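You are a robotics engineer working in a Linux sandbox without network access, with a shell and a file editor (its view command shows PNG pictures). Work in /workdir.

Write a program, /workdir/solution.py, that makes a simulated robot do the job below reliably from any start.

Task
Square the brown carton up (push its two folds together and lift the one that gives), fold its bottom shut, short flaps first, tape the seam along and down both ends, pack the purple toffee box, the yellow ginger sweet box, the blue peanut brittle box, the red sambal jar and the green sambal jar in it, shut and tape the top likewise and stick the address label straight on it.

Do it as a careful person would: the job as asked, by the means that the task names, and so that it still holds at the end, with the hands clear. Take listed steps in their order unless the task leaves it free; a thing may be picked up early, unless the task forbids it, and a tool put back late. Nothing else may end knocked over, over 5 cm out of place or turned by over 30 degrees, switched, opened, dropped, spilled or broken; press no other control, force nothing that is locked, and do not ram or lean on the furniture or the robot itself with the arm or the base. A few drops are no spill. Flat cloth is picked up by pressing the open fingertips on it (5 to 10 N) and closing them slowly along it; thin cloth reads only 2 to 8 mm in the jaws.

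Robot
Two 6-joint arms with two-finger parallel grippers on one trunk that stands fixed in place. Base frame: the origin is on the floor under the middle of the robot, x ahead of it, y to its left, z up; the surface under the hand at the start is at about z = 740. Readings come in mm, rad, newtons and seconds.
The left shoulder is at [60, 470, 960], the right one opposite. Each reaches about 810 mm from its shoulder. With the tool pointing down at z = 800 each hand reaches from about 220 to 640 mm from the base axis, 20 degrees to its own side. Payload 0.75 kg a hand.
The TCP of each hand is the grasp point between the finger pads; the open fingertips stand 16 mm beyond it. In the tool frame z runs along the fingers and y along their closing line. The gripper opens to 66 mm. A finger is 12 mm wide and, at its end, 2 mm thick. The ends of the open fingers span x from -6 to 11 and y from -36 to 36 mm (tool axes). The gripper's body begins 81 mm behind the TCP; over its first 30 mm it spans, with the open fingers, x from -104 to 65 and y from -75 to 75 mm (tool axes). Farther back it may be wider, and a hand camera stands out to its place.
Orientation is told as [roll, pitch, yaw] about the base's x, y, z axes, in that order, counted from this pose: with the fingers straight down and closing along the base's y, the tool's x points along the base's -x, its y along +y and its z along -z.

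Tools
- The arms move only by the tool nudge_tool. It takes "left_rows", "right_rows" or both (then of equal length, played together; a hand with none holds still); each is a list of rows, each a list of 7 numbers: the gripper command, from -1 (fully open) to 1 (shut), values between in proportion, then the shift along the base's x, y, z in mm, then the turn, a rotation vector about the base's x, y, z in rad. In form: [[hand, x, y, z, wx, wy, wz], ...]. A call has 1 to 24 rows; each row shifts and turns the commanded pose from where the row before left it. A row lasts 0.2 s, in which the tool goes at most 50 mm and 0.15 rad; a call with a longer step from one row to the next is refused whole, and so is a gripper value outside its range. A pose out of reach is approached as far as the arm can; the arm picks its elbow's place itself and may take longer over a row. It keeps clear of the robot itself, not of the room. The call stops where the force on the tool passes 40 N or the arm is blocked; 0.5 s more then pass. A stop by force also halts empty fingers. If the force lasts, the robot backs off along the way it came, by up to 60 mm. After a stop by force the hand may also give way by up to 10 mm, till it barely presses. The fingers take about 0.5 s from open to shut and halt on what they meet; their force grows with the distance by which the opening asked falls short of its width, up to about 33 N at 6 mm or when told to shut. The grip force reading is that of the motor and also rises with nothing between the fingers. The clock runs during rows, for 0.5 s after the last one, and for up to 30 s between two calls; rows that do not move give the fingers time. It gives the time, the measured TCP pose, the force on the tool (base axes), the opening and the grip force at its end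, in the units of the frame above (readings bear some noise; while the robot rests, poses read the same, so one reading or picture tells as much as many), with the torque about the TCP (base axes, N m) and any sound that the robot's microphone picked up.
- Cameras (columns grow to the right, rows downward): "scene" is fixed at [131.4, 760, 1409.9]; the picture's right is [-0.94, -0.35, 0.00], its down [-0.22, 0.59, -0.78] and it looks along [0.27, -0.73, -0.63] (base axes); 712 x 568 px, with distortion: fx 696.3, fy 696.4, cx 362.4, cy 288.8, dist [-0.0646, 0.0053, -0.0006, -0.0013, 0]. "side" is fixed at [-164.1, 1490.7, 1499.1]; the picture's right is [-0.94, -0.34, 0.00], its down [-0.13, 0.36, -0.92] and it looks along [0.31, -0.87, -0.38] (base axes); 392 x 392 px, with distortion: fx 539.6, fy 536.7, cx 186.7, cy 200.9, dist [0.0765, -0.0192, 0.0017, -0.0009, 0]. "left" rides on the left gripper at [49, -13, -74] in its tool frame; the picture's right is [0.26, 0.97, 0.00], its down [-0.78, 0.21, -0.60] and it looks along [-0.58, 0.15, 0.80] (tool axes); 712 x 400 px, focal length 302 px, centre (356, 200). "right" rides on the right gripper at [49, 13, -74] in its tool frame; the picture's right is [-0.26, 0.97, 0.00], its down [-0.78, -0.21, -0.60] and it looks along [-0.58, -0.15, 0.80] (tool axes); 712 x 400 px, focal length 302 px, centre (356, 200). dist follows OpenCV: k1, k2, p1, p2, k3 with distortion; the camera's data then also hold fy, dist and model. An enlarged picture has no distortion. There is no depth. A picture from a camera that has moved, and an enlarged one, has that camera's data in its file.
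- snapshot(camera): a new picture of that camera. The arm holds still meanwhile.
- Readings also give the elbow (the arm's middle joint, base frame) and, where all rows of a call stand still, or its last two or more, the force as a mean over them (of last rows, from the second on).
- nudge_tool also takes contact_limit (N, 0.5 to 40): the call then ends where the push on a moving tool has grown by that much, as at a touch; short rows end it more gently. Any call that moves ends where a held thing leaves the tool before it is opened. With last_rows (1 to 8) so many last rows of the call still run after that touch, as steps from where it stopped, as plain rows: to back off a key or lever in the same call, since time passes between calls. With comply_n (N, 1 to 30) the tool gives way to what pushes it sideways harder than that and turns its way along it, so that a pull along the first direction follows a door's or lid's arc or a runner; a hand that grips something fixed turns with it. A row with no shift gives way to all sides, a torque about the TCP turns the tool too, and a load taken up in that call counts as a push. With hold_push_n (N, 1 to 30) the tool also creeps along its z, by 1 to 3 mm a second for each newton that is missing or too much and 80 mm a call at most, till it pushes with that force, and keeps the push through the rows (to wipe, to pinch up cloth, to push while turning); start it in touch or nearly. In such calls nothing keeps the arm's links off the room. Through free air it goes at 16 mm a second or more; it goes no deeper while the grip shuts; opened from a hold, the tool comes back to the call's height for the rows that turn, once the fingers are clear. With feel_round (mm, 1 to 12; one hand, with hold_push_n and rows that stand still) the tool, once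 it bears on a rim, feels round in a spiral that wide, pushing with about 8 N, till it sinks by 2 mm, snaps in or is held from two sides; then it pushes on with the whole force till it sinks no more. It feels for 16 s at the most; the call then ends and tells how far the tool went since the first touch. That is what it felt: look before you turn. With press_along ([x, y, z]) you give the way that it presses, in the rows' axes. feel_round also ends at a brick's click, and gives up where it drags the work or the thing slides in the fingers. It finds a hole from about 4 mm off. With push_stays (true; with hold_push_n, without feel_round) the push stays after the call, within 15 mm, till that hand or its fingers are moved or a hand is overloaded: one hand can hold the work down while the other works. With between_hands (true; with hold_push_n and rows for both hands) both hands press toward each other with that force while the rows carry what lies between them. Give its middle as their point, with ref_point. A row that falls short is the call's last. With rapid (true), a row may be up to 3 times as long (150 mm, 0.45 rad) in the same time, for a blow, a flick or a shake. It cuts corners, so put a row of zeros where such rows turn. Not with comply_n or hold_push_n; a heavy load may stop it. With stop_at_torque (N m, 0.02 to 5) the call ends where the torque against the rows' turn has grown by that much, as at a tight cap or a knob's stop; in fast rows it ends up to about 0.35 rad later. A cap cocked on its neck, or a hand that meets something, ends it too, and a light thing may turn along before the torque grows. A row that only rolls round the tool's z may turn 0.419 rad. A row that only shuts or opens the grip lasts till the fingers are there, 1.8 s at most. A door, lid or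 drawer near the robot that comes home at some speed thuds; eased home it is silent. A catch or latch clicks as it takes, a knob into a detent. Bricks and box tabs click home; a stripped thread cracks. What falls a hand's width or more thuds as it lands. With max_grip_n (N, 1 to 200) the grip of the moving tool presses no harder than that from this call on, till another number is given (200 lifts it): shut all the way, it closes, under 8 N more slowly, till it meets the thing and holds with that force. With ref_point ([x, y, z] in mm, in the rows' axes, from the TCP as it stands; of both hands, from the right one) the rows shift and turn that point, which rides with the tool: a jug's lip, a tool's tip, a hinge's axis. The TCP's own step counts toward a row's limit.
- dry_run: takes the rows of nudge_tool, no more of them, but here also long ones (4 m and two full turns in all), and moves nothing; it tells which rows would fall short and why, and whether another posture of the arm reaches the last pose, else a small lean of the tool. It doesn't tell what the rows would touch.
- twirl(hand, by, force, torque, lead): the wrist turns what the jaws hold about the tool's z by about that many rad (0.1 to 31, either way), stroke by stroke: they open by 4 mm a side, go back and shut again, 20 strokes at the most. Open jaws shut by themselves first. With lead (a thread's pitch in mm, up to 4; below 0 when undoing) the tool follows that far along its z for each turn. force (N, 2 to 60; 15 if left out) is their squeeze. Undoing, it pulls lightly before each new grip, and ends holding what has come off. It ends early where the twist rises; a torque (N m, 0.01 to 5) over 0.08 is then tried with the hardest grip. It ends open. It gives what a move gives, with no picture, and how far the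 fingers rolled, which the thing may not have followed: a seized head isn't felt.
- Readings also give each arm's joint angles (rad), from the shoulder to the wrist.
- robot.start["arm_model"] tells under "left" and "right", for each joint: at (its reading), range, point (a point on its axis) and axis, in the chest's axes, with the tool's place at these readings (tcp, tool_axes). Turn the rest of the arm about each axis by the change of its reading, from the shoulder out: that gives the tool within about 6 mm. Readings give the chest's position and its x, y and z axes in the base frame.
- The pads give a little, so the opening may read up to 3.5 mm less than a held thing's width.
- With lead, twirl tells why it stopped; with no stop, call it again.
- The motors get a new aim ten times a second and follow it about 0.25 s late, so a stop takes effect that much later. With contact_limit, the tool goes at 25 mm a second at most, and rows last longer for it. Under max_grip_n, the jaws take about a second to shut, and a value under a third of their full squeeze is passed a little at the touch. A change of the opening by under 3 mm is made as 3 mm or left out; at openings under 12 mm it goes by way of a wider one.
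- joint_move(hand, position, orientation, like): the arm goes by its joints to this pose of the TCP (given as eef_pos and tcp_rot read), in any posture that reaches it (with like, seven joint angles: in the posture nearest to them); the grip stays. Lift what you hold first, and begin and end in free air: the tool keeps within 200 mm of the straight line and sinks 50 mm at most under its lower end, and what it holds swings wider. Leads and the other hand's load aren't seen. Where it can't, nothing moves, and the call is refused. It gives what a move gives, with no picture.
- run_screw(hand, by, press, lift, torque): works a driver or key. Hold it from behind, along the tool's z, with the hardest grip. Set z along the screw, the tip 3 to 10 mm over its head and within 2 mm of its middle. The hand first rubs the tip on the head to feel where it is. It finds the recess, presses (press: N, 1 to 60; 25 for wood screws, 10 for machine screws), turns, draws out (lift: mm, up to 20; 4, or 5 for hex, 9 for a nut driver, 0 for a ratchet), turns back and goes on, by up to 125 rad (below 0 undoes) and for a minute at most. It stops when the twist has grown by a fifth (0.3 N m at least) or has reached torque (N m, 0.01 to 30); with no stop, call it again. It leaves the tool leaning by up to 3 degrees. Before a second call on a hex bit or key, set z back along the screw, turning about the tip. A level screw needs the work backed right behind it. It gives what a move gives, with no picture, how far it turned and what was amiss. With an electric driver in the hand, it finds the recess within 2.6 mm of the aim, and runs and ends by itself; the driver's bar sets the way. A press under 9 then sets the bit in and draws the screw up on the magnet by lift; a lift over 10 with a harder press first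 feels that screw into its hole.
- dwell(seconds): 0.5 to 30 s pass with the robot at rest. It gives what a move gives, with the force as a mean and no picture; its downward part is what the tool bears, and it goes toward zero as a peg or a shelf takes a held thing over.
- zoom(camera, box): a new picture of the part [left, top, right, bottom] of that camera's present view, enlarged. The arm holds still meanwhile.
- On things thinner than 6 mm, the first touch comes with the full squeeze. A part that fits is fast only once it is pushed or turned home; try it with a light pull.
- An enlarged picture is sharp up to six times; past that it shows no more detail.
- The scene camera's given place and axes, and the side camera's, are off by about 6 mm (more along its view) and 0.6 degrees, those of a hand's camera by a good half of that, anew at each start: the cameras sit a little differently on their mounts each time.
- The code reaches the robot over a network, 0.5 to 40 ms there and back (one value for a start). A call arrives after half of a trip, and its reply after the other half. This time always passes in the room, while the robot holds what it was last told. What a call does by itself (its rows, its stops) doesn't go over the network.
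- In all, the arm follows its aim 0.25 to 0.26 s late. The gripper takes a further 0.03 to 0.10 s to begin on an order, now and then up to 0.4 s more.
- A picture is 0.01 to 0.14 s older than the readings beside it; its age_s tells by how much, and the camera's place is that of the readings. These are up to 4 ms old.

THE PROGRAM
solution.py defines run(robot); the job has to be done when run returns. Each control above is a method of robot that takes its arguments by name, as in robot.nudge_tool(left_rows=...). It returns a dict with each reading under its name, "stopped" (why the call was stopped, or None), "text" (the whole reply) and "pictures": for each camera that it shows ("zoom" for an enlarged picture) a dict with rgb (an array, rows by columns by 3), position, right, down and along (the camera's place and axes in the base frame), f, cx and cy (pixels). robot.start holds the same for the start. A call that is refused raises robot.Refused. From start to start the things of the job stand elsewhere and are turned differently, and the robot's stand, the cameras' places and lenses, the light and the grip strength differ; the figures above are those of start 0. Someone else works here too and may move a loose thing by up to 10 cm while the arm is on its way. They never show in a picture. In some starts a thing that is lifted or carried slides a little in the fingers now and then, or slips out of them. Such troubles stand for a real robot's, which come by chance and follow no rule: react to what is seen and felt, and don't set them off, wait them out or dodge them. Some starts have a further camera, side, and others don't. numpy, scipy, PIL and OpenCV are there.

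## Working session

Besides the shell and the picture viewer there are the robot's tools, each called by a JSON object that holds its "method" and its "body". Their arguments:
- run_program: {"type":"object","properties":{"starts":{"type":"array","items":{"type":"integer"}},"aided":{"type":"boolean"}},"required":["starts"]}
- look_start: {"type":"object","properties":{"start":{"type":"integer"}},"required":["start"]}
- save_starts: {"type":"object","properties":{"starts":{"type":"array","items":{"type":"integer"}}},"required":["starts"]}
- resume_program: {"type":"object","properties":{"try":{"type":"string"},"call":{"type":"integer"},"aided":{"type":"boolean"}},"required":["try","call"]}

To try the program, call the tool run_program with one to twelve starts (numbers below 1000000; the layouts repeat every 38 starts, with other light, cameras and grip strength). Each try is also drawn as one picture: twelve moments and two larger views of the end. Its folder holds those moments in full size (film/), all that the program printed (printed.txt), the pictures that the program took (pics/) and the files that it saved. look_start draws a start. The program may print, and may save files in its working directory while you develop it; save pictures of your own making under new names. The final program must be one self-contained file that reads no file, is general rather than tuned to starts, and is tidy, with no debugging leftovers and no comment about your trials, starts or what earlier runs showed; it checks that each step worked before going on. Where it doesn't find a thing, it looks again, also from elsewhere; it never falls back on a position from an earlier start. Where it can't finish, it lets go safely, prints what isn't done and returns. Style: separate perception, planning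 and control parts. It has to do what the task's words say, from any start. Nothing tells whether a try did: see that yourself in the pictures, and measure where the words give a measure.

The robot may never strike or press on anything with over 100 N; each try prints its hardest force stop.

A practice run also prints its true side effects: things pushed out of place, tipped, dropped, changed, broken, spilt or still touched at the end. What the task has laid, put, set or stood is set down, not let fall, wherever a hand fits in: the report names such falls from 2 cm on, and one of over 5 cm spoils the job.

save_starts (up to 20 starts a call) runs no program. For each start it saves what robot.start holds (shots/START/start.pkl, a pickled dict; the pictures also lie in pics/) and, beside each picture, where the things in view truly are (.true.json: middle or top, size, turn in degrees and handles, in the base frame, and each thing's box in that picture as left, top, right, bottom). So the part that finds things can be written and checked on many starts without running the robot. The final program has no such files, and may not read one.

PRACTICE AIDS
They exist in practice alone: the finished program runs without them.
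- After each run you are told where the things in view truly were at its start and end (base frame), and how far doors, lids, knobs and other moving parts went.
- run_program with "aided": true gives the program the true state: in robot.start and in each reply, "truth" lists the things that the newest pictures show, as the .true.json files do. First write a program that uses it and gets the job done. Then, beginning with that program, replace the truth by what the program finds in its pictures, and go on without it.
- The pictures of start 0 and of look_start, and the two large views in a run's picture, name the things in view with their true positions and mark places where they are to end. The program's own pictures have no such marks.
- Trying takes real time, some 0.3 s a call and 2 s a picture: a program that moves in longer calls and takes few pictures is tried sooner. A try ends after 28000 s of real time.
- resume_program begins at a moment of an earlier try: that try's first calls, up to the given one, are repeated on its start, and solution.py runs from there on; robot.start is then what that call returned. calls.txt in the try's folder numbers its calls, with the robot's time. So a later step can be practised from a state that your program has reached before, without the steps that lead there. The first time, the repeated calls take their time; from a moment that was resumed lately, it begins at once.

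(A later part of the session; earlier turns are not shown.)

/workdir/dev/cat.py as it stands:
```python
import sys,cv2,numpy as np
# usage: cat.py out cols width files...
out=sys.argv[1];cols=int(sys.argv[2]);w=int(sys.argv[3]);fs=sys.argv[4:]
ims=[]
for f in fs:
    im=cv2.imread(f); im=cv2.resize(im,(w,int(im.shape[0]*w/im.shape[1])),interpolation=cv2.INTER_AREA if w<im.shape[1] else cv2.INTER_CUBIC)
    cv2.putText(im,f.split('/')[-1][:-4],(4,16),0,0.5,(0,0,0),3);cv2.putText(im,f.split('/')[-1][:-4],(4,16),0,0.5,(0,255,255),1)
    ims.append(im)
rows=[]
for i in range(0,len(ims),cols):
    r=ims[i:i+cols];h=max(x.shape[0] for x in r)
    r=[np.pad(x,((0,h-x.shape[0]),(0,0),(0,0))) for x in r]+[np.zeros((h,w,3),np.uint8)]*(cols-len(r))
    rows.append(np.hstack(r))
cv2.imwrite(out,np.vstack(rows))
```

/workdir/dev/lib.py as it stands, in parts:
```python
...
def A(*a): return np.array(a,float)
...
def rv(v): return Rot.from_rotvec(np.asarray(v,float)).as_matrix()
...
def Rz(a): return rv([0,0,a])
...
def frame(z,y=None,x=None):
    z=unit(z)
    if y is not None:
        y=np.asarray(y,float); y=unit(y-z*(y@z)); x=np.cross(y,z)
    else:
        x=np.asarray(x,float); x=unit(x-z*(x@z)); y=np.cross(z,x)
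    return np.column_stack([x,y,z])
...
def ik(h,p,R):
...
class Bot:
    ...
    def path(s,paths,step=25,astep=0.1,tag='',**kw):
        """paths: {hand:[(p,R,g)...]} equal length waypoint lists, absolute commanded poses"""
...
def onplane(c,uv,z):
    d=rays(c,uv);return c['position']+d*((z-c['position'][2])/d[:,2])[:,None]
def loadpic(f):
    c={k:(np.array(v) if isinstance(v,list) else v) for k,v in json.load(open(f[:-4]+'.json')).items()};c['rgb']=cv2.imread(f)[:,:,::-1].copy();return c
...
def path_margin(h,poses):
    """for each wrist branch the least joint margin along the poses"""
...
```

View /workdir/dev/v.png

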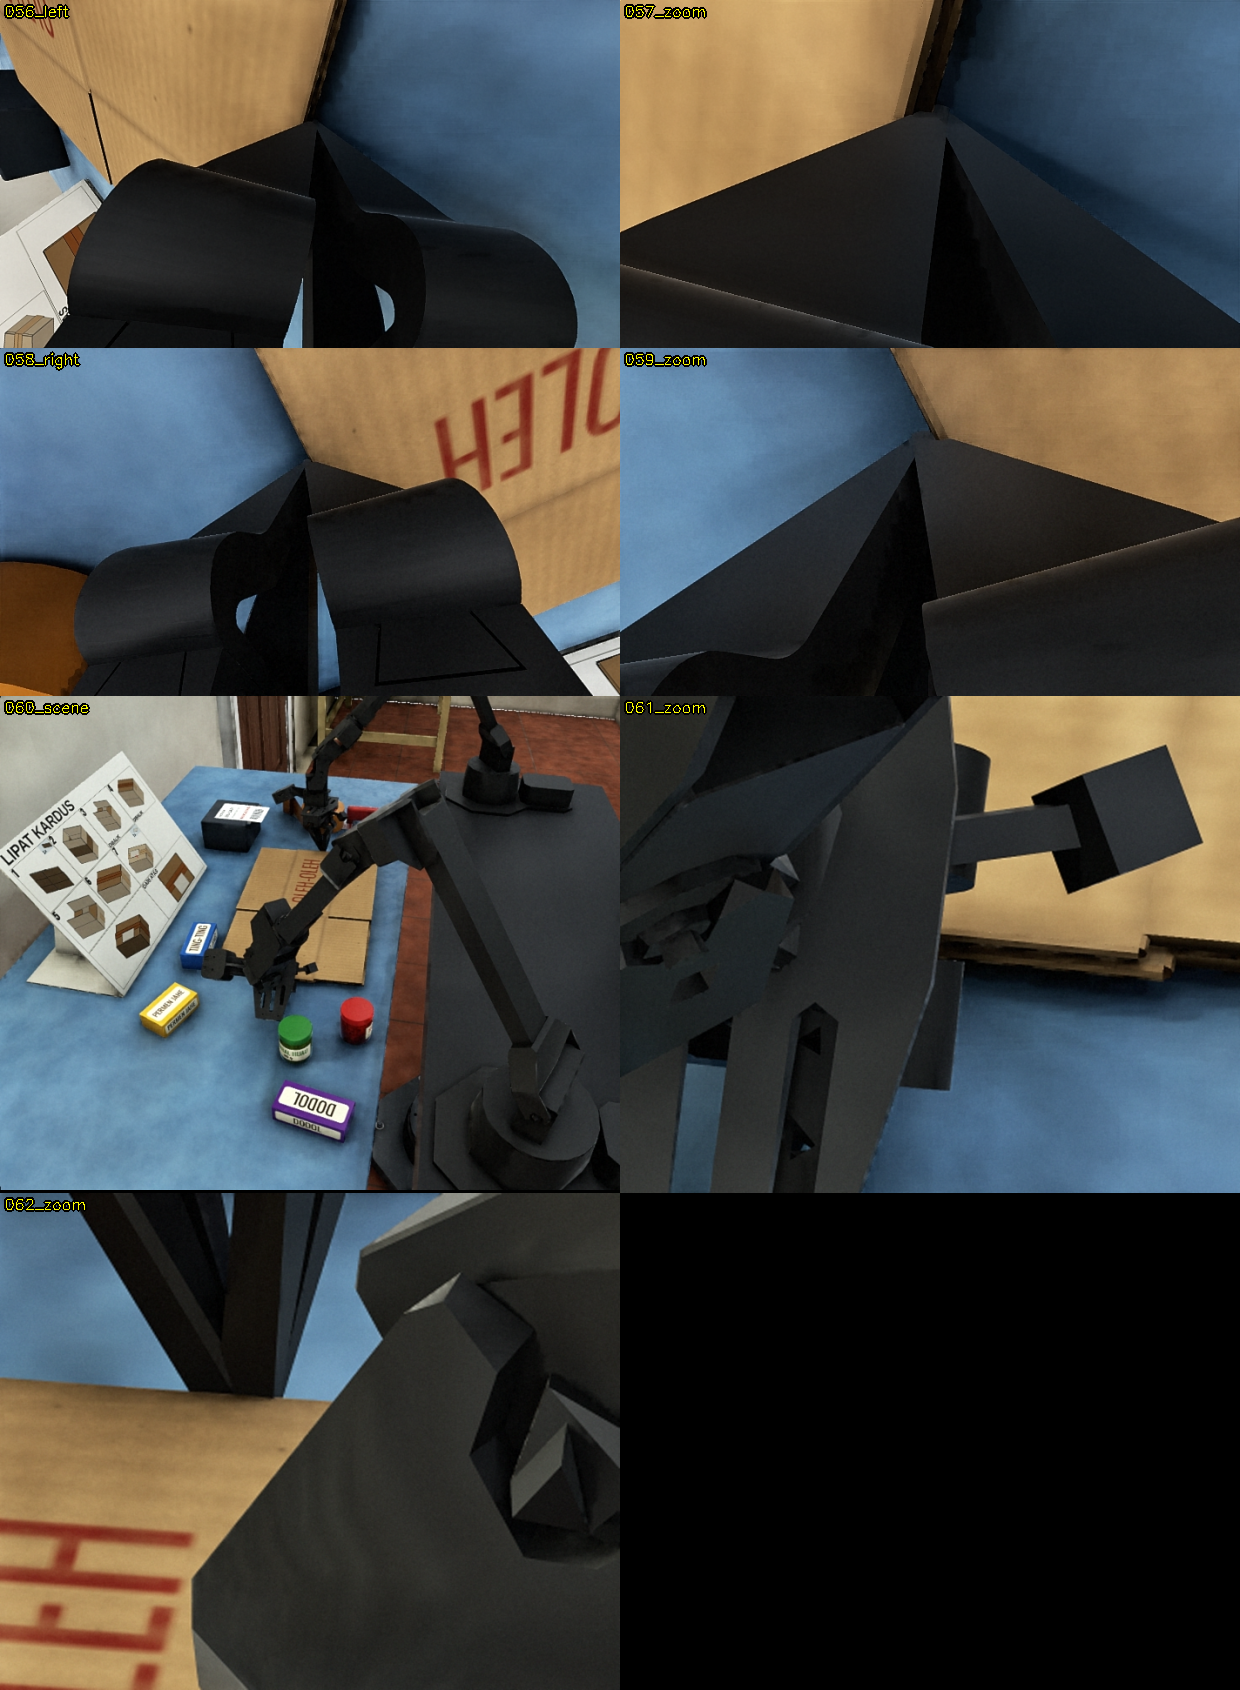

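```bash
cd /workdir; ls; ls dev runs; cat dev/lib.py; cat dev/steps.py; cat solution.py
```

```text
dev
pics
runs
shots
solution.py
start0
dev:
__pycache__
cat.py
fitk.py
l.sh
last.sh
lib.py
m0.png
m1.png
m2.png
m3.png
mont.py
steps.py
tab.py
v.png
v2.png

runs:
002_start1
004_start6
005_start7
006_start7
007_start0
008_start3
009_start3
010_start3
011_start3
012_start3
013_start3
014_start3
015_start3
016_start3
017_start3
018_start3
019_start3
020_start3
021_start29
022_start29
023_start29
024_start29
025_start25
026_start29
027_start29
import numpy as np, cv2, json, os
from scipy.spatial.transform import Rotation as Rot
np.set_printoptions(precision=1,suppress=True,linewidth=160)
R0=np.diag([-1.,1,-1])
def A(*a): return np.array(a,float)
def unit(v): v=np.asarray(v,float); return v/np.linalg.norm(v)
def rv(v): return Rot.from_rotvec(np.asarray(v,float)).as_matrix()
def logR(R): return Rot.from_matrix(R).as_rotvec()
def Rx(a): return rv([a,0,0])
def Ry(a): return rv([0,a,0])
def Rz(a): return rv([0,0,a])
D=np.pi/180
def rpy2R(r): return Rot.from_euler('xyz',r).as_matrix()@R0
def R2rpy(R): return Rot.from_matrix(R@R0).as_euler('xyz')
def frame(z,y=None,x=None):
    z=unit(z)
    if y is not None:
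        y=np.asarray(y,float); y=unit(y-z*(y@z)); x=np.cross(y,z)
    else:
        x=np.asarray(x,float); x=unit(x-z*(x@z)); y=np.cross(z,x)
    return np.column_stack([x,y,z])
SH={'left':A(60,470,960),'right':A(60,-470,960)}
SG={'left':-1,'right':1}
LU,LF,LT,OFF=305.9,300.,199.8,0.1965
LO=A(-3.054,-1.815,0.035,-3.054,-1.8326,-3.054);HI=A(3.054,1.2217,3.107,3.054,2.199,3.054)
def q6(q): q=np.asarray(q,float); return q[[0,1,3,4,5,6]] if len(q)==7 else q
def fk(h,q,full=False):
    q=q6(q);s=SG[h]
    R1=Rz(s*q[0]);R2=R1@Ry(q[1]);e=SH[h]+R2@Ry(OFF)@A(0,0,LU)
    R3=R2@Ry(q[2]);w=e+R3@A(0,0,LF)
    R4=R3@Rz(s*q[3]);R5=R4@Ry(q[4]);R6=R5@Rz(s*q[5])
    p=w+R6@A(0,0,LT)
    if full: return p,R6,e,w,(R1,R2,R3,R4,R5)
    return p,R6
def ik(h,p,R):
    s=SG[h];w=p-R[:,2]*LT-SH[h]
    az=np.arctan2(w[1],w[0]);r=np.hypot(w[0],w[1]);d=np.linalg.norm(w)
    if d>LU+LF-0.01 or d<20: return []
    a=np.arctan2(r,w[2])-np.arccos((LU**2+d*d-LF**2)/(2*LU*d))
    b=np.arctan2(r-LU*np.sin(a),w[2]-LU*np.cos(a))
    if b<a: b+=2*np.pi
    q1=a-OFF;q2=b-q1
    M=(Rz(az)@Ry(b)).T@R
    out=[]
    for sg in (1,-1):
        q4=sg*np.arccos(np.clip(M[2,2],-1,1));q3=np.arctan2(sg*M[1,2],sg*M[0,2]);q5=np.arctan2(sg*M[2,1],-sg*M[2,0])
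        out.append(A(s*az,q1,q2,s*q3,q4,s*q5))
    return out
def margin(q): return np.minimum(q-LO,HI-q).min()
class Bot:
    def __init__(s,robot,quiet=False):
        s.r=robot;s.last=robot.start;s.truth={};s.take(robot.start);s.quiet=quiet
        s.g={h:float(np.clip(1-2*s.w(h)/66,-1,1)) for h in SH}
        for h in SH:
            if s.last[h+'_finger_force']>3: s.g[h]=1.
        s.cmd={h:(s.p(h),s.R(h)) for h in SH}
        s.n=0;s.rec=[]
    def take(s,r):
        if 'left_eef_pos' in r: s.last=r
        for t in r.get('truth',[]): s.truth[t['name']]=t
        s.fresh={t['name'] for t in r.get('truth',[])}
        return r
    def p(s,h): return A(*s.last[h+'_eef_pos'])
    def R(s,h): return rpy2R(s.last[h+'_tcp_rot'])
    def q(s,h): return q6(s.last[h+'_joint angles'])
    def F(s,h): return A(*s.last[h+'_contact_force'])
    def w(s,h): return s.last[h+'_grip_width']
    def show(s,tag='',hs=SH):
        o=f"{tag} t={s.last['time']:.1f}"
        for h in hs:
            o+=f" | {h[0]} p={s.p(h)} dp={s.p(h)-s.cmd[h][0]} dR={logR(s.R(h)@s.cmd[h][1].T)/D} F={s.F(h)} w={s.w(h):.1f}/{s.last[h+'_finger_force']:.0f}"
        extra=[l for l in s.last['text'].split('\n') if not l.startswith(('stops so far','time','left_','right_','chest','left joints','right joints'))]
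        if extra: o+=' ## '+' / '.join(extra).replace('the force on the tool changed by as much as was asked; the commanded pose now lies on the row\'s line, as far along as the tool got','TOUCH').replace(' (the readings are from after the stop); the commanded pose is now the measured one','')
        print(o)
    def path(s,paths,step=25,astep=0.1,tag='',**kw):
        """paths: {hand:[(p,R,g)...]} equal length waypoint lists, absolute commanded poses"""
        n=len(next(iter(paths.values())));rows={h:[] for h in paths};cur=dict(s.cmd);poses={h:[] for h in paths}
        for i in range(n):
            k=1;seg={}
            for h in paths:
                w=paths[h][i];p=cur[h][0] if w[0] is None else np.asarray(w[0],float);R=cur[h][1] if w[1] is None else w[1]
                if len(w)>2 and w[2] is not None: s.g[h]=w[2]
                seg[h]=(p-cur[h][0],logR(R@cur[h][1].T),p,R)
                k=max(k,int(np.ceil(np.linalg.norm(seg[h][0])/step-1e-6)),int(np.ceil(np.linalg.norm(seg[h][1])/astep-1e-6)))
            for h in paths:
                for j in range(k):
                    rows[h].append([float(s.g[h])]+list(seg[h][0]/k)+list(seg[h][1]/k))
                    poses[h].append((cur[h][0]+seg[h][0]*(j+1)/k,rv(seg[h][1]*(j+1)/k)@cur[h][1]))
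                cur[h]=seg[h][2:]
        N=len(next(iter(rows.values())))
        for a in range(0,N,24):
            r=s.take(s.r.nudge_tool(**{h+'_rows':[[float(x) for x in y] for y in rows[h][a:a+24]] for h in rows},**kw))
            for h in rows:
                s.cmd[h]=poses[h][min(a+24,N)-1]
                if not kw and not r['stopped']: s.rec.append((h,s.cmd[h],s.q(h),s.F(h),A(*r[h+'_wrist_torque'])))
            if r['stopped']:
                if not s.quiet: s.show(tag,paths)
                for h in rows: s.cmd[h]=(s.p(h),s.R(h))
                return r
        if not s.quiet: s.show(tag,paths)
        return r
    def go(s,h,p=None,R=None,g=None,**kw): return s.path({h:[(p,R,g)]},**kw)
    def rel(s,h,d,R=None,g=None,**kw): return s.go(h,s.cmd[h][0]+np.asarray(d,float),R,g,**kw)
    def grip(s,h,g,**kw): return s.path({h:[(None,None,g)]*2},**kw)
    def jm(s,h,p,R,like=None):
        kw={}
        if like is not None: kw['like']=[float(x) for x in np.insert(like,2,0)]
        r=s.take(s.r.joint_move(hand=h,position=[float(x) for x in p],orientation=[float(x) for x in R2rpy(R)],**kw));s.cmd[h]=(np.asarray(p,float),R)
        if not s.quiet: s.show('jm',[h])
        return r
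    def snap(s,c):
        r=s.take(s.r.snapshot(camera=c));return r['pictures'][c]
    def zoom(s,c,box):
        r=s.take(s.r.zoom(camera=c,box=[float(b) for b in box]));return r['pictures']['zoom']
    def zoom_at(s,c,P,half,cam):
        u=project(cam,[P])[0];d=(np.asarray(P)-cam['position'])@cam['along'];k=half*cam['f']/d
        H,W=cam['rgb'].shape[:2];kx=min(k*W/H,W/2);k=min(k,H/2)
        x=np.clip(u[0],kx,W-kx);y=np.clip(u[1],k,H-k)
        return s.zoom(c,[x-kx,y-k,x+kx,y+k])
    def carton(s):
        T=s.truth;c=T['brown carton']
        g=lambda n:(f"{T['brown carton '+n]['now']:.0f}" if 'brown carton '+n in T else '?')+('' if 'brown carton '+n in s.fresh else '~')
        print('   carton',c['centre'],c['yaw'],c['tilt'],'wall',g('left wall'),'bot LRFB',*[g(a+' bottom flap') for a in ('left','right','front','back')],'top',*[g(a+' top flap') for a in ('left','right','front','back')])
def project(c,P):
    P=np.asarray(P,float)-c['position'];x=P@c['right'];y=P@c['down'];z=P@c['along'];x=x/z;y=y/z
    if c.get('dist') is not None:
        k1,k2,p1,p2,k3=c['dist'];r2=x*x+y*y;k=1+k1*r2+k2*r2*r2+k3*r2**3
        x,y=x*k+2*p1*x*y+p2*(r2+2*x*x),y*k+p1*(r2+2*y*y)+2*p2*x*y
    return np.stack([c['cx']+c['f']*x,c['cy']+c.get('fy',c['f'])*y],-1)
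def rays(c,uv):
    uv=np.asarray(uv,float).reshape(-1,2);K=np.array([[c['f'],0,c['cx']],[0,c.get('fy',c['f']),c['cy']],[0,0,1]])
    xy=cv2.undistortPoints(uv[:,None],K,np.asarray(c['dist'],float) if c.get('dist') is not None else None)[:,0]
    return xy[:,:1]*c['right']+xy[:,1:]*c['down']+c['along']
def onplane(c,uv,z):
    d=rays(c,uv);return c['position']+d*((z-c['position'][2])/d[:,2])[:,None]
def loadpic(f):
    c={k:(np.array(v) if isinstance(v,list) else v) for k,v in json.load(open(f[:-4]+'.json')).items()};c['rgb']=cv2.imread(f)[:,:,::-1].copy();return c
CAMP={'left':A(49,-13,-74),'right':A(49,13,-74)}
def _cr(r,a):
    a=unit(a);r=A(*r);r=unit(r-a*(r@a));return np.column_stack([r,np.cross(a,r),a])
CAMR={'left':_cr([0.258,0.966,0],[-0.577,0.153,0.802]),'right':_cr([-0.258,0.966,0],[-0.577,-0.153,0.802])}
def look_pose(h,target,R,dist,px=(356,110)):
    d=R@CAMR[h]@unit([(px[0]-356)/301.5,(px[1]-200)/301.5,1])
    return np.asarray(target,float)-d*dist-R@CAMP[h]
import sys
def logto(name='log.txt'):
    sys.stdout=open(name,'w',buffering=1)
def jac(h,q):
    p,R,e,w,Rs=fk(h,q,True);s=SG[h]
    ax=[A(0,0,s),Rs[0][:,1],Rs[0][:,1],s*Rs[2][:,2],Rs[3][:,1],s*R[:,2]];pt=[SH[h],SH[h],e,w,w,w]
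    return np.array([np.r_[np.cross(a,p-o)/1000,a] for a,o in zip(ax,pt)]).T
def settle(b,T,n=3,tol=1.5,**kw):
    """T: {hand:(p,R)}; moves there and trims the command until the reading matches"""
    b.path({h:[T[h]] for h in T},**kw)
    for i in range(n):
        P={}
        for h,(p,R) in T.items():
            e=p-b.p(h);a=logR(R@b.R(h).T)
            if np.linalg.norm(e)>tol or np.linalg.norm(a)>.02: P[h]=[(b.cmd[h][0]+e*.9,rv(a*.8)@b.cmd[h][1])]
        if not P: break
        b.path(P,**kw)
def tip2tcp(p,R): return np.asarray(p,float)-R[:,2]*16
Z=A(0,0,1)
def rectify(c,O,ex,ey,xr,yr,res=1.):
    xs=np.arange(xr[0],xr[1],res);ys=np.arange(yr[1],yr[0],-res)
    P=np.asarray(O)+xs[None,:,None]*ex+ys[:,None,None]*ey
    uv=project(c,P.reshape(-1,3)).reshape(len(ys),len(xs),2).astype(np.float32)
    return cv2.remap(c['rgb'],uv[...,0],uv[...,1],cv2.INTER_LINEAR)
def grid(im,xr,yr,res,step=20):
    im=im.copy()
    for x in range(int(np.ceil(xr[0]/step))*step,int(xr[1]),step):
        i=int((x-xr[0])/res);im[::4,i]=255;cv2.putText(im,str(x),(i+2,12),0,.4,(255,255,0),1)
    for y in range(int(np.ceil(yr[0]/step))*step,int(yr[1]),step):
        i=min(int((yr[1]-y)/res),len(im)-1);im[i,::4]=255;cv2.putText(im,str(y),(2,i-2),0,.4,(255,255,0),1)
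    return im
def tr(b,n):
    t=b.truth.get(n)
    print('   ',n,'' if n in b.fresh else '(stale)',{k:v for k,v in t.items() if k not in('name',)} if t else None)
def about(b,h,P,w,**kw):
    """turn the commanded pose about world point P"""
    n=max(1,int(np.ceil(np.linalg.norm(w)/.05)));p,R=b.cmd[h]
    return b.path({h:[(P+rv(w*k/n)@(p-P),rv(w*k/n)@R) for k in range(1,n+1)]},**kw)
def best_q(h,p,R,near=None):
    S=[q for q in ik(h,p,R)]
    if not S: return None,-9
    if near is None: q=max(S,key=margin)
    else: q=min(S,key=lambda q:np.abs(q-near).sum())
    return q,margin(q)
def path_margin(h,poses):
    """for each wrist branch the least joint margin along the poses"""
    out=[]
    for br in (0,1):
        m=9;prev=None;q0=None
        for p,R in poses:
            S=ik(h,p,R)
            if not S: m=-9;break
            q=S[br]
            if prev is not None: q=prev+(q-prev+np.pi)%(2*np.pi)-np.pi
            else: q0=q
            prev=q;m=min(m,margin(q))
        out.append((round(m,2),q0))
    return out
def pick_branch(h,poses):
    return max(path_margin(h,poses),key=lambda t:t[0])
def allc(b):
    for n,t in b.truth.items():
        if n.startswith('brown') and n in b.fresh: print('      ',n[13:],t.get('centre',t.get('top')),t.get('now',''),t.get('axis',''))
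def jgo(b,T,**kw):
    """T {hand:(p,R)}: straight line for the wrist centre, wrist joints interpolated (branch 0)"""
    P={}
    for h,(p,R) in T.items():
        q0=best_q(h,*b.cmd[h],near=b.q(h))[0]
        if q0 is None: q0=b.q(h)
        q1=ik(h,p,R)[0 if q0[4]>0 else 1]
        if margin(q1)<0: print('!!margin',h,q1)
        P[h]=(q0,q1,b.cmd[h][0],p)
    n=max(int(np.abs(q1-q0).max()/.1)+1 for q0,q1,_,_ in P.values());W={}
    for h,(q0,q1,p0,p1) in P.items():
        W[h]=[(p0+(p1-p0)*a,fk(h,q0+(q1-q0)*a)[1]) for a in np.linspace(0,1,n+1)[1:]]
    return b.path(W,**{**dict(step=45,astep=.14),**kw})
def boot(robot):
    logto()
    if 'left_eef_pos' not in robot.start: robot.start=robot.dwell(seconds=.5)
    return Bot(robot)
def press(b,hs,d,N,n=8,**kw):
    hs=[hs] if isinstance(hs,str) else hs
    r=b.path({h:[(None,None)]*n for h in hs},hold_push_n=N,press_along=[float(x) for x in unit(d)],**kw)
    for h in hs: b.cmd[h]=(b.p(h),b.cmd[h][1])
    return r

def land(b,h,N=9):
    """down in plain steps until the table bears N; returns the read height"""
    for i in range(25):
        b.rel(h,-Z*(4 if b.F(h)[2]<3 else 2))
        if b.F(h)[2]>N: return b.p(h)[2]
def toz(b,h,z):
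    for i in range(8):
        e=z-b.p(h)[2]
        if abs(e)<.7: break
        b.rel(h,Z*np.clip(e*1.3,-4,4))
from lib import *
def th_true(b):
    b.snap('scene');T=b.truth;c=T['brown carton']
    w=[T[n]['now'] if 'back' not in n else 180-T[n]['now'] for n in ('brown carton left wall','brown carton right wall','brown carton back wall') if n in b.fresh]
    return f"C{A(*c['centre'])} {c['yaw']:.0f} t{c['tilt']} th{w[0] if w else -1:.0f}"
import time
def square(b,top=144,shift=100,el=50,P0=25):
    b.quiet=True;h='right';T0=time.time()
    c=b.truth['brown carton'];C=A(*c['centre']);u=Rz(c['yaw']*D)@A(1,0,0);v=np.cross(Z,u)
    RL=frame(u*np.cos(el*D)-Z*np.sin(el*D),x=-v)
    RR=lambda e:frame(-u*np.cos(e*D)-Z*np.sin(e*D),x=-v)
    L=C-u*135;L[2]=745;Rr=C+u*312;Rr[2]=745;er=78
    b.g['left']=b.g['right']=1
    jgo(b,{'left':(tip2tcp(L+Z*70,RL),RL),'right':(tip2tcp(Rr+Z*70,RR(er)),RR(er))})
    settle(b,{'left':(tip2tcp(L+Z*14,RL),RL),'right':(tip2tcp(Rr+Z*14,RR(er)),RR(er))},n=1)
    zl=land(b,'left');toz(b,'left',zl+1);b.rel('left',u*18);zl=land(b,'left',9)
    zr=land(b,h);toz(b,h,zr+3)
    for i in range(20):
        f=b.F(h)@u
        if f>P0-2: break
        b.rel(h,-u*(5 if f<4 else 10)+Z*np.clip(zr+3-b.p(h)[2]+(b.F(h)[2]*.3 if f>4 else 0),-2,2))
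    off=A(0,0,16)
    tip=lambda:b.p(h)+b.R(h)@off
    ltip=lambda:b.p('left')+b.R('left')[:,2]*16
    arc=lambda t:170*(u*np.cos(t*D)+Z*np.sin(t*D))
    H0=tip()-arc(2);L0=ltip();H=H0;sh=0;e0=er;left=True
    def ang(): d=tip()-H;return np.arctan2(d@Z,d@u)/D
    def step(dt,P,dirn,e=None,s2=None):
        nonlocal e0,sh,H
        t=ang();e=e0 if e is None else e;s2=sh if s2 is None else s2
        d=arc(t+dt)-arc(t)-v*((tip()-H)@v)*.4
        if P: d-=dirn*np.clip((P-b.F(h)@dirn)*(1.2-.8*abs(dirn[2])),-10,6)
        else: d+=.5*(H+arc(t)-tip())
        W={}
        if left:
            dl=u*(s2-sh);err=L0+u*sh-ltip();d=d+dl
            W['left']=[(b.cmd['left'][0]+dl+.3*(err-Z*err[2])+Z*np.clip((b.F('left')[2]-5)*.3,-2,2),None)];sh=s2
        p,R=b.cmd[h];Q=RR(e)@RR(e0).T;W[h]=[(p+R@off+d-Q@R@off,Q@R)];e0=e
        b.path(W,step=15,astep=.06)
        if left: H=H0+(ltip()-L0)*A(1,1,0)
    def log(): print(f"{ang():.0f} r{np.linalg.norm(tip()-H):.0f} F{b.F(h)@u:.0f},{b.F(h)[2]:.0f} L{ltip()-L0} {b.F('left')[2]:.0f}",th_true(b))
    for i in range(30):
        t=ang()
        if t>80: break
        step(3 if t<10 else min(9,83-t),P0 if t<8 else 11 if t<45 else 0,arc(t)/170,s2=np.interp(t,(14,60),(0,shift)))
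        if i%3==2: log()
    log()
    for i in range(6): step(-11,0,None)
    b.rel(h,u*35);log()
    b.rel(h,Z*30+u*20);er=e0=58;off=A(0,33*np.sign(RR(er)[:,1]@u),16);H0=H0+Z*8-u*4;H=H+Z*8-u*4
    b.g[h]=-1;P=H+arc(12)+u*25;P[2]=H0[2]+12
    settle(b,{h:(P-RR(er)@off,RR(er))},n=1)
    for i in range(15):
        f=b.F(h)@u
        if f>10: break
        b.rel(h,-u*8)
    log()
    for i in range(40):
        t=ang()
        if t>top: break
        if left and t>83:
            b.rel('left',-u*25+Z*20);b.rel('left',-u*130+Z*150);left=False
        step(min(8,top+1.5-t,86-t if left else 9),12 if t<70 else 15 if t<100 else 9,arc(min(t,90))/170,e=np.interp(t,(60,130),(58,75)))
        if i%2: log()
    for i in range(8):
        step(-9,5,Z)
        if ang()<95: break
    log()
    b.rel(h,Z*70+u*15);print(th_true(b),time.time()-T0)
import sys;sys.path.insert(0,'/workdir/dev')
from steps import *
def run(robot):
    b=boot(robot);b.show()
    for h in SH:
        c=b.snap(h);b.zoom_at(h,b.p(h)+b.R(h)[:,2]*14,22,c)
    c=b.snap('scene')
    for h in SH: b.zoom_at('scene',b.p(h)+b.R(h)[:,2]*14,40,c)
```

```bash
cd /workdir; ls runs/016_start3 runs/016_start3/pics runs/016_start3/film; sed -n 25,40p runs/016_start3/calls.txt | cut -c1-200; cat dev/l.sh dev/last.sh; cat dev/mont.py; python3 - <<'E'
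import json
d=json.load(open('/workdir/shots/3/pics/000_scene.true.json'))
for t in (d if isinstance(d,list) else d.get('things',d)): print(t)
E
```

```text
runs/016_start3:
calls.txt
film
film.png
log.txt
pics
printed.txt
solution.py

runs/016_start3/film:
00_0s.png
01_6s.png
02_12s.png
03_17s.png
04_17s.png
05_23s.png
06_23s.png
07_28s.png
08_34s.png
09_40s.png
10_60s.png
11_60s.png

runs/016_start3/pics:
018_scene.json
018_scene.png
025_zoom.json
025_zoom.png
031_zoom.json
031_zoom.png
040_zoom.json
040_zoom.png
043_zoom.json
043_zoom.png
25 29.8 s zoom
26 31.3 s nudge_tool
27 32.9 s nudge_tool
28 34.4 s nudge_tool
29 35.7 s nudge_tool
30 37.0 s nudge_tool
31 39.5 s nudge_tool
32 39.5 s zoom
33 60.1 s dwell
34 60.1 s zoom
cd /workdir; d=$(ls -d runs/* | tail -1); cat $d/log.txt | cut -c1-${1:-220}; grep -A20 Traceback $d/printed.txt|tail -8; tail -1 $d/calls.txt
#!/bin/bash
# last.sh [cols] [width] [glob]
cd /workdir; d=$(ls -d runs/* | tail -1); echo $d; cat $d/log.txt; grep -A20 Traceback $d/printed.txt
f=$(ls $d/pics/${3:-*}.png 2>/dev/null| grep -v '/000_'); [ -n "$f" ] && python3 dev/cat.py dev/v.png ${1:-3} ${2:-500} $f; true
import pickle,numpy as np,cv2
for k in range(4):
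    ims=[]
    for s in range(k*9,k*9+9):
        d=pickle.load(open(f'shots/{s}/start.pkl','rb'))
        im=d['pictures']['scene']['rgb'][:,:,::-1].copy()
        cv2.putText(im,str(s),(10,30),0,1,(0,0,255),2)
        ims.append(cv2.resize(im,(600,480),interpolation=cv2.INTER_AREA))
    cv2.imwrite(f'dev/m{k}.png',np.vstack([np.hstack(ims[i*3:i*3+3]) for i in range(3)]))
{'name': 'brown carton', 'centre': [414.0, -7.0, 742.0], 'size': [240.0, 101.0, 4.0], 'yaw': -85.0, 'tilt': 0, 'foot_top_z': [740.0, 743.0]}
{'name': 'purple toffee box', 'centre': [335.0, 192.0, 756.0], 'size': [105.0, 48.0, 32.0], 'yaw': -92.0, 'tilt': 0, 'foot_top_z': [740.0, 772.0], 'box': [385, 228, 431, 265]}
{'name': 'brown carton inside', 'top': [370.0, -11.0, 828.0], 'size': [228.0, 158.0], 'yaw': -85.0}
{'name': 'yellow ginger sweet box', 'centre': [447.0, 317.0, 755.0], 'size': [85.0, 50.0, 30.0], 'yaw': -151.0, 'tilt': 0, 'foot_top_z': [740.0, 770.0], 'box': [454, 240, 496, 274]}
{'name': 'blue peanut brittle box', 'centre': [524.0, 213.0, 757.0], 'size': [95.0, 45.0, 35.0], 'yaw': 12.0, 'tilt': 0, 'foot_top_z': [740.0, 775.0], 'box': [439, 277, 484, 320]}
{'name': 'red sambal jar', 'centre': [260.0, 163.0, 770.0], 'size': [51.0, 51.0, 60.0], 'yaw': -19.0, 'tilt': 0, 'foot_top_z': [740.0, 800.0], 'box': [372, 213, 393, 242]}
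{'name': 'green sambal jar', 'centre': [258.0, 315.0, 770.0], 'size': [51.0, 51.0, 60.0], 'yaw': 127.0, 'tilt': 0, 'foot_top_z': [740.0, 800.0], 'box': [420, 189, 441, 218]}
{'name': 'address label', 'centre': [623.0, -304.0, 815.0], 'size': [76.0, 114.0, 0.0], 'yaw': -113.0, 'tilt': 0, 'foot_top_z': [814.0, 816.0], 'box': [253, 415, 297, 484]}
{'name': 'brown carton front bottom flap', 'centre': [321.0, -16.0, 742.0], 'handles': [[282.0, 20.0, 742.0]], 'moves': 'turns', 'axis': [-0.09, 1.0, 0.0], 'pivot': [364.0, -11.0, 742.0], 'now': 0.0, 'shut_open': [90.0, 0.0], 'box': [307, 247, 362, 303]}
{'name': 'brown carton left bottom flap', 'centre': [321.0, 20.0, 749.0], 'handles': [[289.0, -11.0, 750.0]], 'moves': 'turns', 'axis': [0.09, -0.99, 0.03], 'pivot': [364.0, 24.0, 749.0], 'now': 0.0, 'shut_open': [90.0, 0.0], 'box': [308, 247, 383, 303]}
{'name': 'brown carton back bottom flap', 'centre': [337.0, -185.0, 752.0], 'handles': [[306.0, -227.0, 752.0]], 'moves': 'turns', 'axis': [0.09, -1.0, 0.0], 'pivot': [380.0, -181.0, 752.0], 'now': 0.0, 'shut_open': [90.0, 0.0], 'box': [219, 278, 325, 359]}
{'name': 'brown carton left wall', 'centre': [411.0, 28.0, 749.0], 'moves': 'turns', 'axis': [-1.0, -0.09, 0.0], 'pivot': [419.0, -56.0, 750.0], 'now': 2.0, 'shut_open': [90.0, 0.0], 'box': [327, 269, 409, 334]}
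{'name': 'brown carton back wall', 'centre': [430.0, -176.0, 752.0], 'moves': 'turns', 'axis': [-1.0, -0.09, 0.0], 'pivot': [441.0, -295.0, 750.0], 'now': 178.0, 'shut_open': [90.0, 0.0], 'box': [235, 302, 352, 396]}
{'name': 'brown carton right bottom flap', 'centre': [344.0, -219.0, 745.0], 'handles': [[307.0, -195.0, 744.0]], 'moves': 'turns', 'axis': [-0.09, 0.99, -0.03], 'pivot': [387.0, -215.0, 745.0], 'now': -0.0, 'shut_open': [90.0, 0.0]}
{'name': 'brown carton right wall', 'centre': [433.0, -211.0, 745.0], 'moves': 'turns', 'axis': [-1.0, -0.09, 0.0], 'pivot': [425.0, -126.0, 743.0], 'now': 2.0, 'shut_open': [90.0, 0.0]}
{'name': 'brown carton front top flap', 'centre': [507.0, 2.0, 742.0], 'handles': [[542.0, 5.0, 742.0]], 'moves': 'turns', 'axis': [0.09, -1.0, 0.0], 'pivot': [464.0, -2.0, 742.0], 'now': 0.0, 'shut_open': [90.0, 0.0], 'box': [349, 323, 432, 382]}
```

View /workdir/shots/3/pics/000_scene.png

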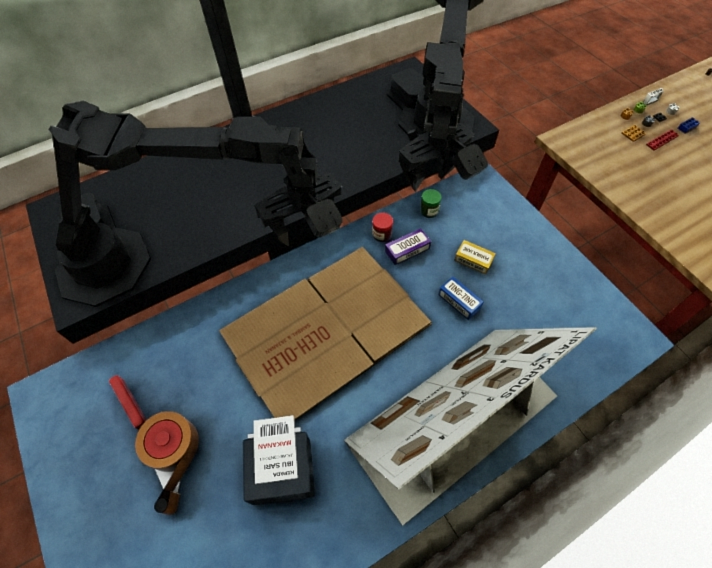

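```bash
cd /workdir; cat > /tmp/t.py <<'E'
import sys;sys.path.insert(0,'/workdir/dev')
from lib import *
c=loadpic('shots/3/pics/000_scene.png')
print(onplane(c,[(230,118),(252,108),(243,120)],833))
C=A(434,68,742);u=Rz(-85*D)@A(1,0,0);v=np.cross(Z,u)
M0=C+u*13+Z*87;G=C+u*26-v*118+Z*171.5
for a in (15,25,35):
  for sx in (1,-1):
    R=frame(v*np.cos(a*D)+u*np.sin(a*D),x=-u*sx)
    P=[]
    for s in np.linspace(0,1,12):
        Q=Rz(55*D*s)@rv(-u*90*D*s);M=M0+(A(390,-40,876)-M0)*s+Z*40*np.sin(np.pi*s)
        P.append((M+Q@(G-M0),Q@R))
    print(a,sx,path_margin('left',P),ik('left',*P[-1])[:1],P[-1][0])
E
python3 /tmp/t.py; cat runs/011_start3/solution.py; cat runs/011_start3/log.txt | cut -c1-200
```

```text
[[-292.    13.5  833. ]
 [-299.2   87.8  833. ]
 [-262.3   42.2  833. ]]
15 1 [(-9, array([ 1.4,  0.7,  1.8, -1.8,  1.4,  1. ])), (-9, array([ 1.4,  0.7,  1.8,  1.3, -1.4, -2.2]))] [array([ 0.9,  0.7,  0.7, -0.1,  1.5,  0.4])] [443.5  26.7 994. ]
15 -1 [(-9, array([ 1.4,  0.7,  1.8, -1.8,  1.4, -2.2])), (-9, array([ 1.4,  0.7,  1.8,  1.3, -1.4,  1. ]))] [array([ 0.9,  0.7,  0.7, -0.1,  1.5, -2.8])] [443.5  26.7 994. ]
25 1 [(np.float64(0.53), array([ 1.4,  0.6,  2. , -2. ,  1.3,  1.1])), (np.float64(0.06), array([ 1.4,  0.6,  2. ,  1.1, -1.3, -2. ]))] [array([ 0.9,  0.5,  1.1, -0.2,  1.1,  0.4])] [443.5  26.7 994. ]
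25 -1 [(np.float64(0.06), array([ 1.4,  0.6,  2. , -2. ,  1.3, -2. ])), (np.float64(0.09), array([ 1.4,  0.6,  2. ,  1.1, -1.3,  1.1]))] [array([ 0.9,  0.5,  1.1, -0.2,  1.1, -2.7])] [443.5  26.7 994. ]
35 1 [(np.float64(0.65), array([ 1.3,  0.6,  2.1, -2.3,  1.2,  1.2])), (np.float64(0.17), array([ 1.3,  0.6,  2.1,  0.9, -1.2, -1.9]))] [array([ 0.9,  0.4,  1.3, -0.3,  0.9,  0.5])] [443.5  26.7 994. ]
35 -1 [(np.float64(0.17), array([ 1.3,  0.6,  2.1, -2.3,  1.2, -1.9])), (np.float64(0.22), array([ 1.3,  0.6,  2.1,  0.9, -1.2,  1.2]))] [array([ 0.9,  0.4,  1.3, -0.3,  0.9, -2.6])] [443.5  26.7 994. ]
import sys;sys.path.insert(0,'/workdir/dev')
from lib import *
def run(robot):
    logto()
    b=Bot(robot);cam=robot.start['pictures']['scene'];h='right'
    b.path({'left':[(A(300,350,1050),R0)],h:[(A(330,-440,1000),Ry(10*D)@R0)]});b.snap('right')
    g=b.truth['red tape gun'];G=A(*g['centre']);gx=Rz(g['yaw']*D)@A(1,0,0);gy=np.cross(Z,gx)
    be=30*D
    R=frame(-Z*np.cos(be)+gx*np.sin(be),y=gy);P=G-gx*50-gy*17
    settle(b,{h:(P-R[:,2]*80,R)},n=1);b.snap(h)
    settle(b,{h:(P,R)},n=2);b.snap(h)
    b.grip(h,1);b.snap(h);b.zoom_at('scene',G,160,cam);tr(b,'red tape gun')
    b.rel(h,Z*120,step=10);b.take(robot.dwell(seconds=2));b.show();b.snap(h);b.zoom_at('scene',G+Z*100,160,cam);tr(b,'red tape gun')
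    RG=np.column_stack([gx,gy,Z]);T=RG.T@R
    RU=np.column_stack([-Z,A(1,0,0),A(0,-1,0)])
    b.rel(h,Z*100)
    b.go(h,A(450,-200,1050),RU@T,astep=.07);b.snap(h);b.snap('scene');tr(b,'red tape gun');print(b.q(h)/D)
 t=3.6 | l p=[ 302.8  346.9 1053.1] dp=[ 2.8 -3.1  3.1] dR=[-0.3 -0.4  0.3] F=[ 1.1 -1.3  0.6] w=66.0/0 | r p=[ 331.6 -436.5 1005.6] dp=[1.6 3.5 5.6] dR=[ 1.   0.1 -0.4] F=[ 2.5 -0.4  0.3] w=66.0/0
 t=5.8 | r p=[ 371.2 -528.6  849.4] dp=[ 0.4  2.3 11.1] dR=[ 0.7 -0.5  1.5] F=[1.  0.5 1. ] w=66.0/0
 t=6.6 | r p=[ 370.5 -532.2  838.9] dp=[ 0.1  0.7 10.6] dR=[ 1.4 -0.6  0.7] F=[-0.3  0.3  1.6] w=66.0/0
 t=7.7 | r p=[ 403.8 -524.4  776.5] dp=[-6.5  0.2  7.5] dR=[1.  0.5 0.4] F=[-0.8  0.   1.5] w=66.0/0
 t=8.4 | r p=[ 410.4 -523.7  769.7] dp=[-5.7  1.1  7.5] dR=[1.3 0.4 0.2] F=[-0.9 -0.5  1.6] w=66.0/0
 t=10.2 | r p=[ 411.6 -524.9  769.6] dp=[-4.5 -0.1  7.4] dR=[ 1.3  0.1 -0.2] F=[-2.7 -1.   5. ] w=22.4/26
    red tape gun  {'centre': [453.0, -488.0, 769.0], 'size': [307.0, 125.0, 58.0], 'yaw': 10.0, 'tilt': 0, 'foot_top_z': [740.0, 798.0], 'handles': [[364.0, -522.0, 769.0]]}
 t=13.2 | r p=[ 406.6 -522.1  876.1] dp=[-9.5  2.7 -6.1] dR=[1.5 2.2 0.6] F=[-0.5  0.3 -6.2] w=21.8/26
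 t=15.7 | l p=[ 301.6  347.9 1052.4] dp=[ 1.6 -2.1  2.4] dR=[-0.3 -0.2  0.4] F=[ 1.7 -0.8  0.2] w=66.0/0 | r p=[ 406.9 -522.2  876.7] dp=[-9.2  2.6 -5.5] dR=[1.4 2.2 0.7] F=[-0.3  0.3 -5.5] w=21.8/26
    red tape gun  {'centre': [451.0, -489.0, 864.0], 'size': [307.0, 125.0, 58.0], 'yaw': 13.0, 'tilt': 13, 'foot_top_z': [800.0, 929.0], 'handles': [[366.0, -526.0, 885.0]]}
 t=17.1 | r p=[ 410.1 -523.6  973.2] dp=[-6.   1.2 -9. ] dR=[1.4 2.4 0.6] F=[-0.5 -0.1 -5.8] w=21.8/26
 t=24.6 | r p=[ 452.7 -202.4 1049.6] dp=[ 2.7 -2.4 -0.4] dR=[-2.1  0.2 -0.6] F=[ 0.2 -0.9 -3.4] w=21.8/26
    red tape gun  {'centre': [465.0, -195.0, 985.0], 'size': [307.0, 125.0, 58.0], 'yaw': 71.0, 'tilt': 94, 'foot_top_z': [828.0, 1142.0], 'handles': [[445.0, -202.0, 1078.0]]}
[14.1 11.1 95.8 61.5 68.9 82.9]
```

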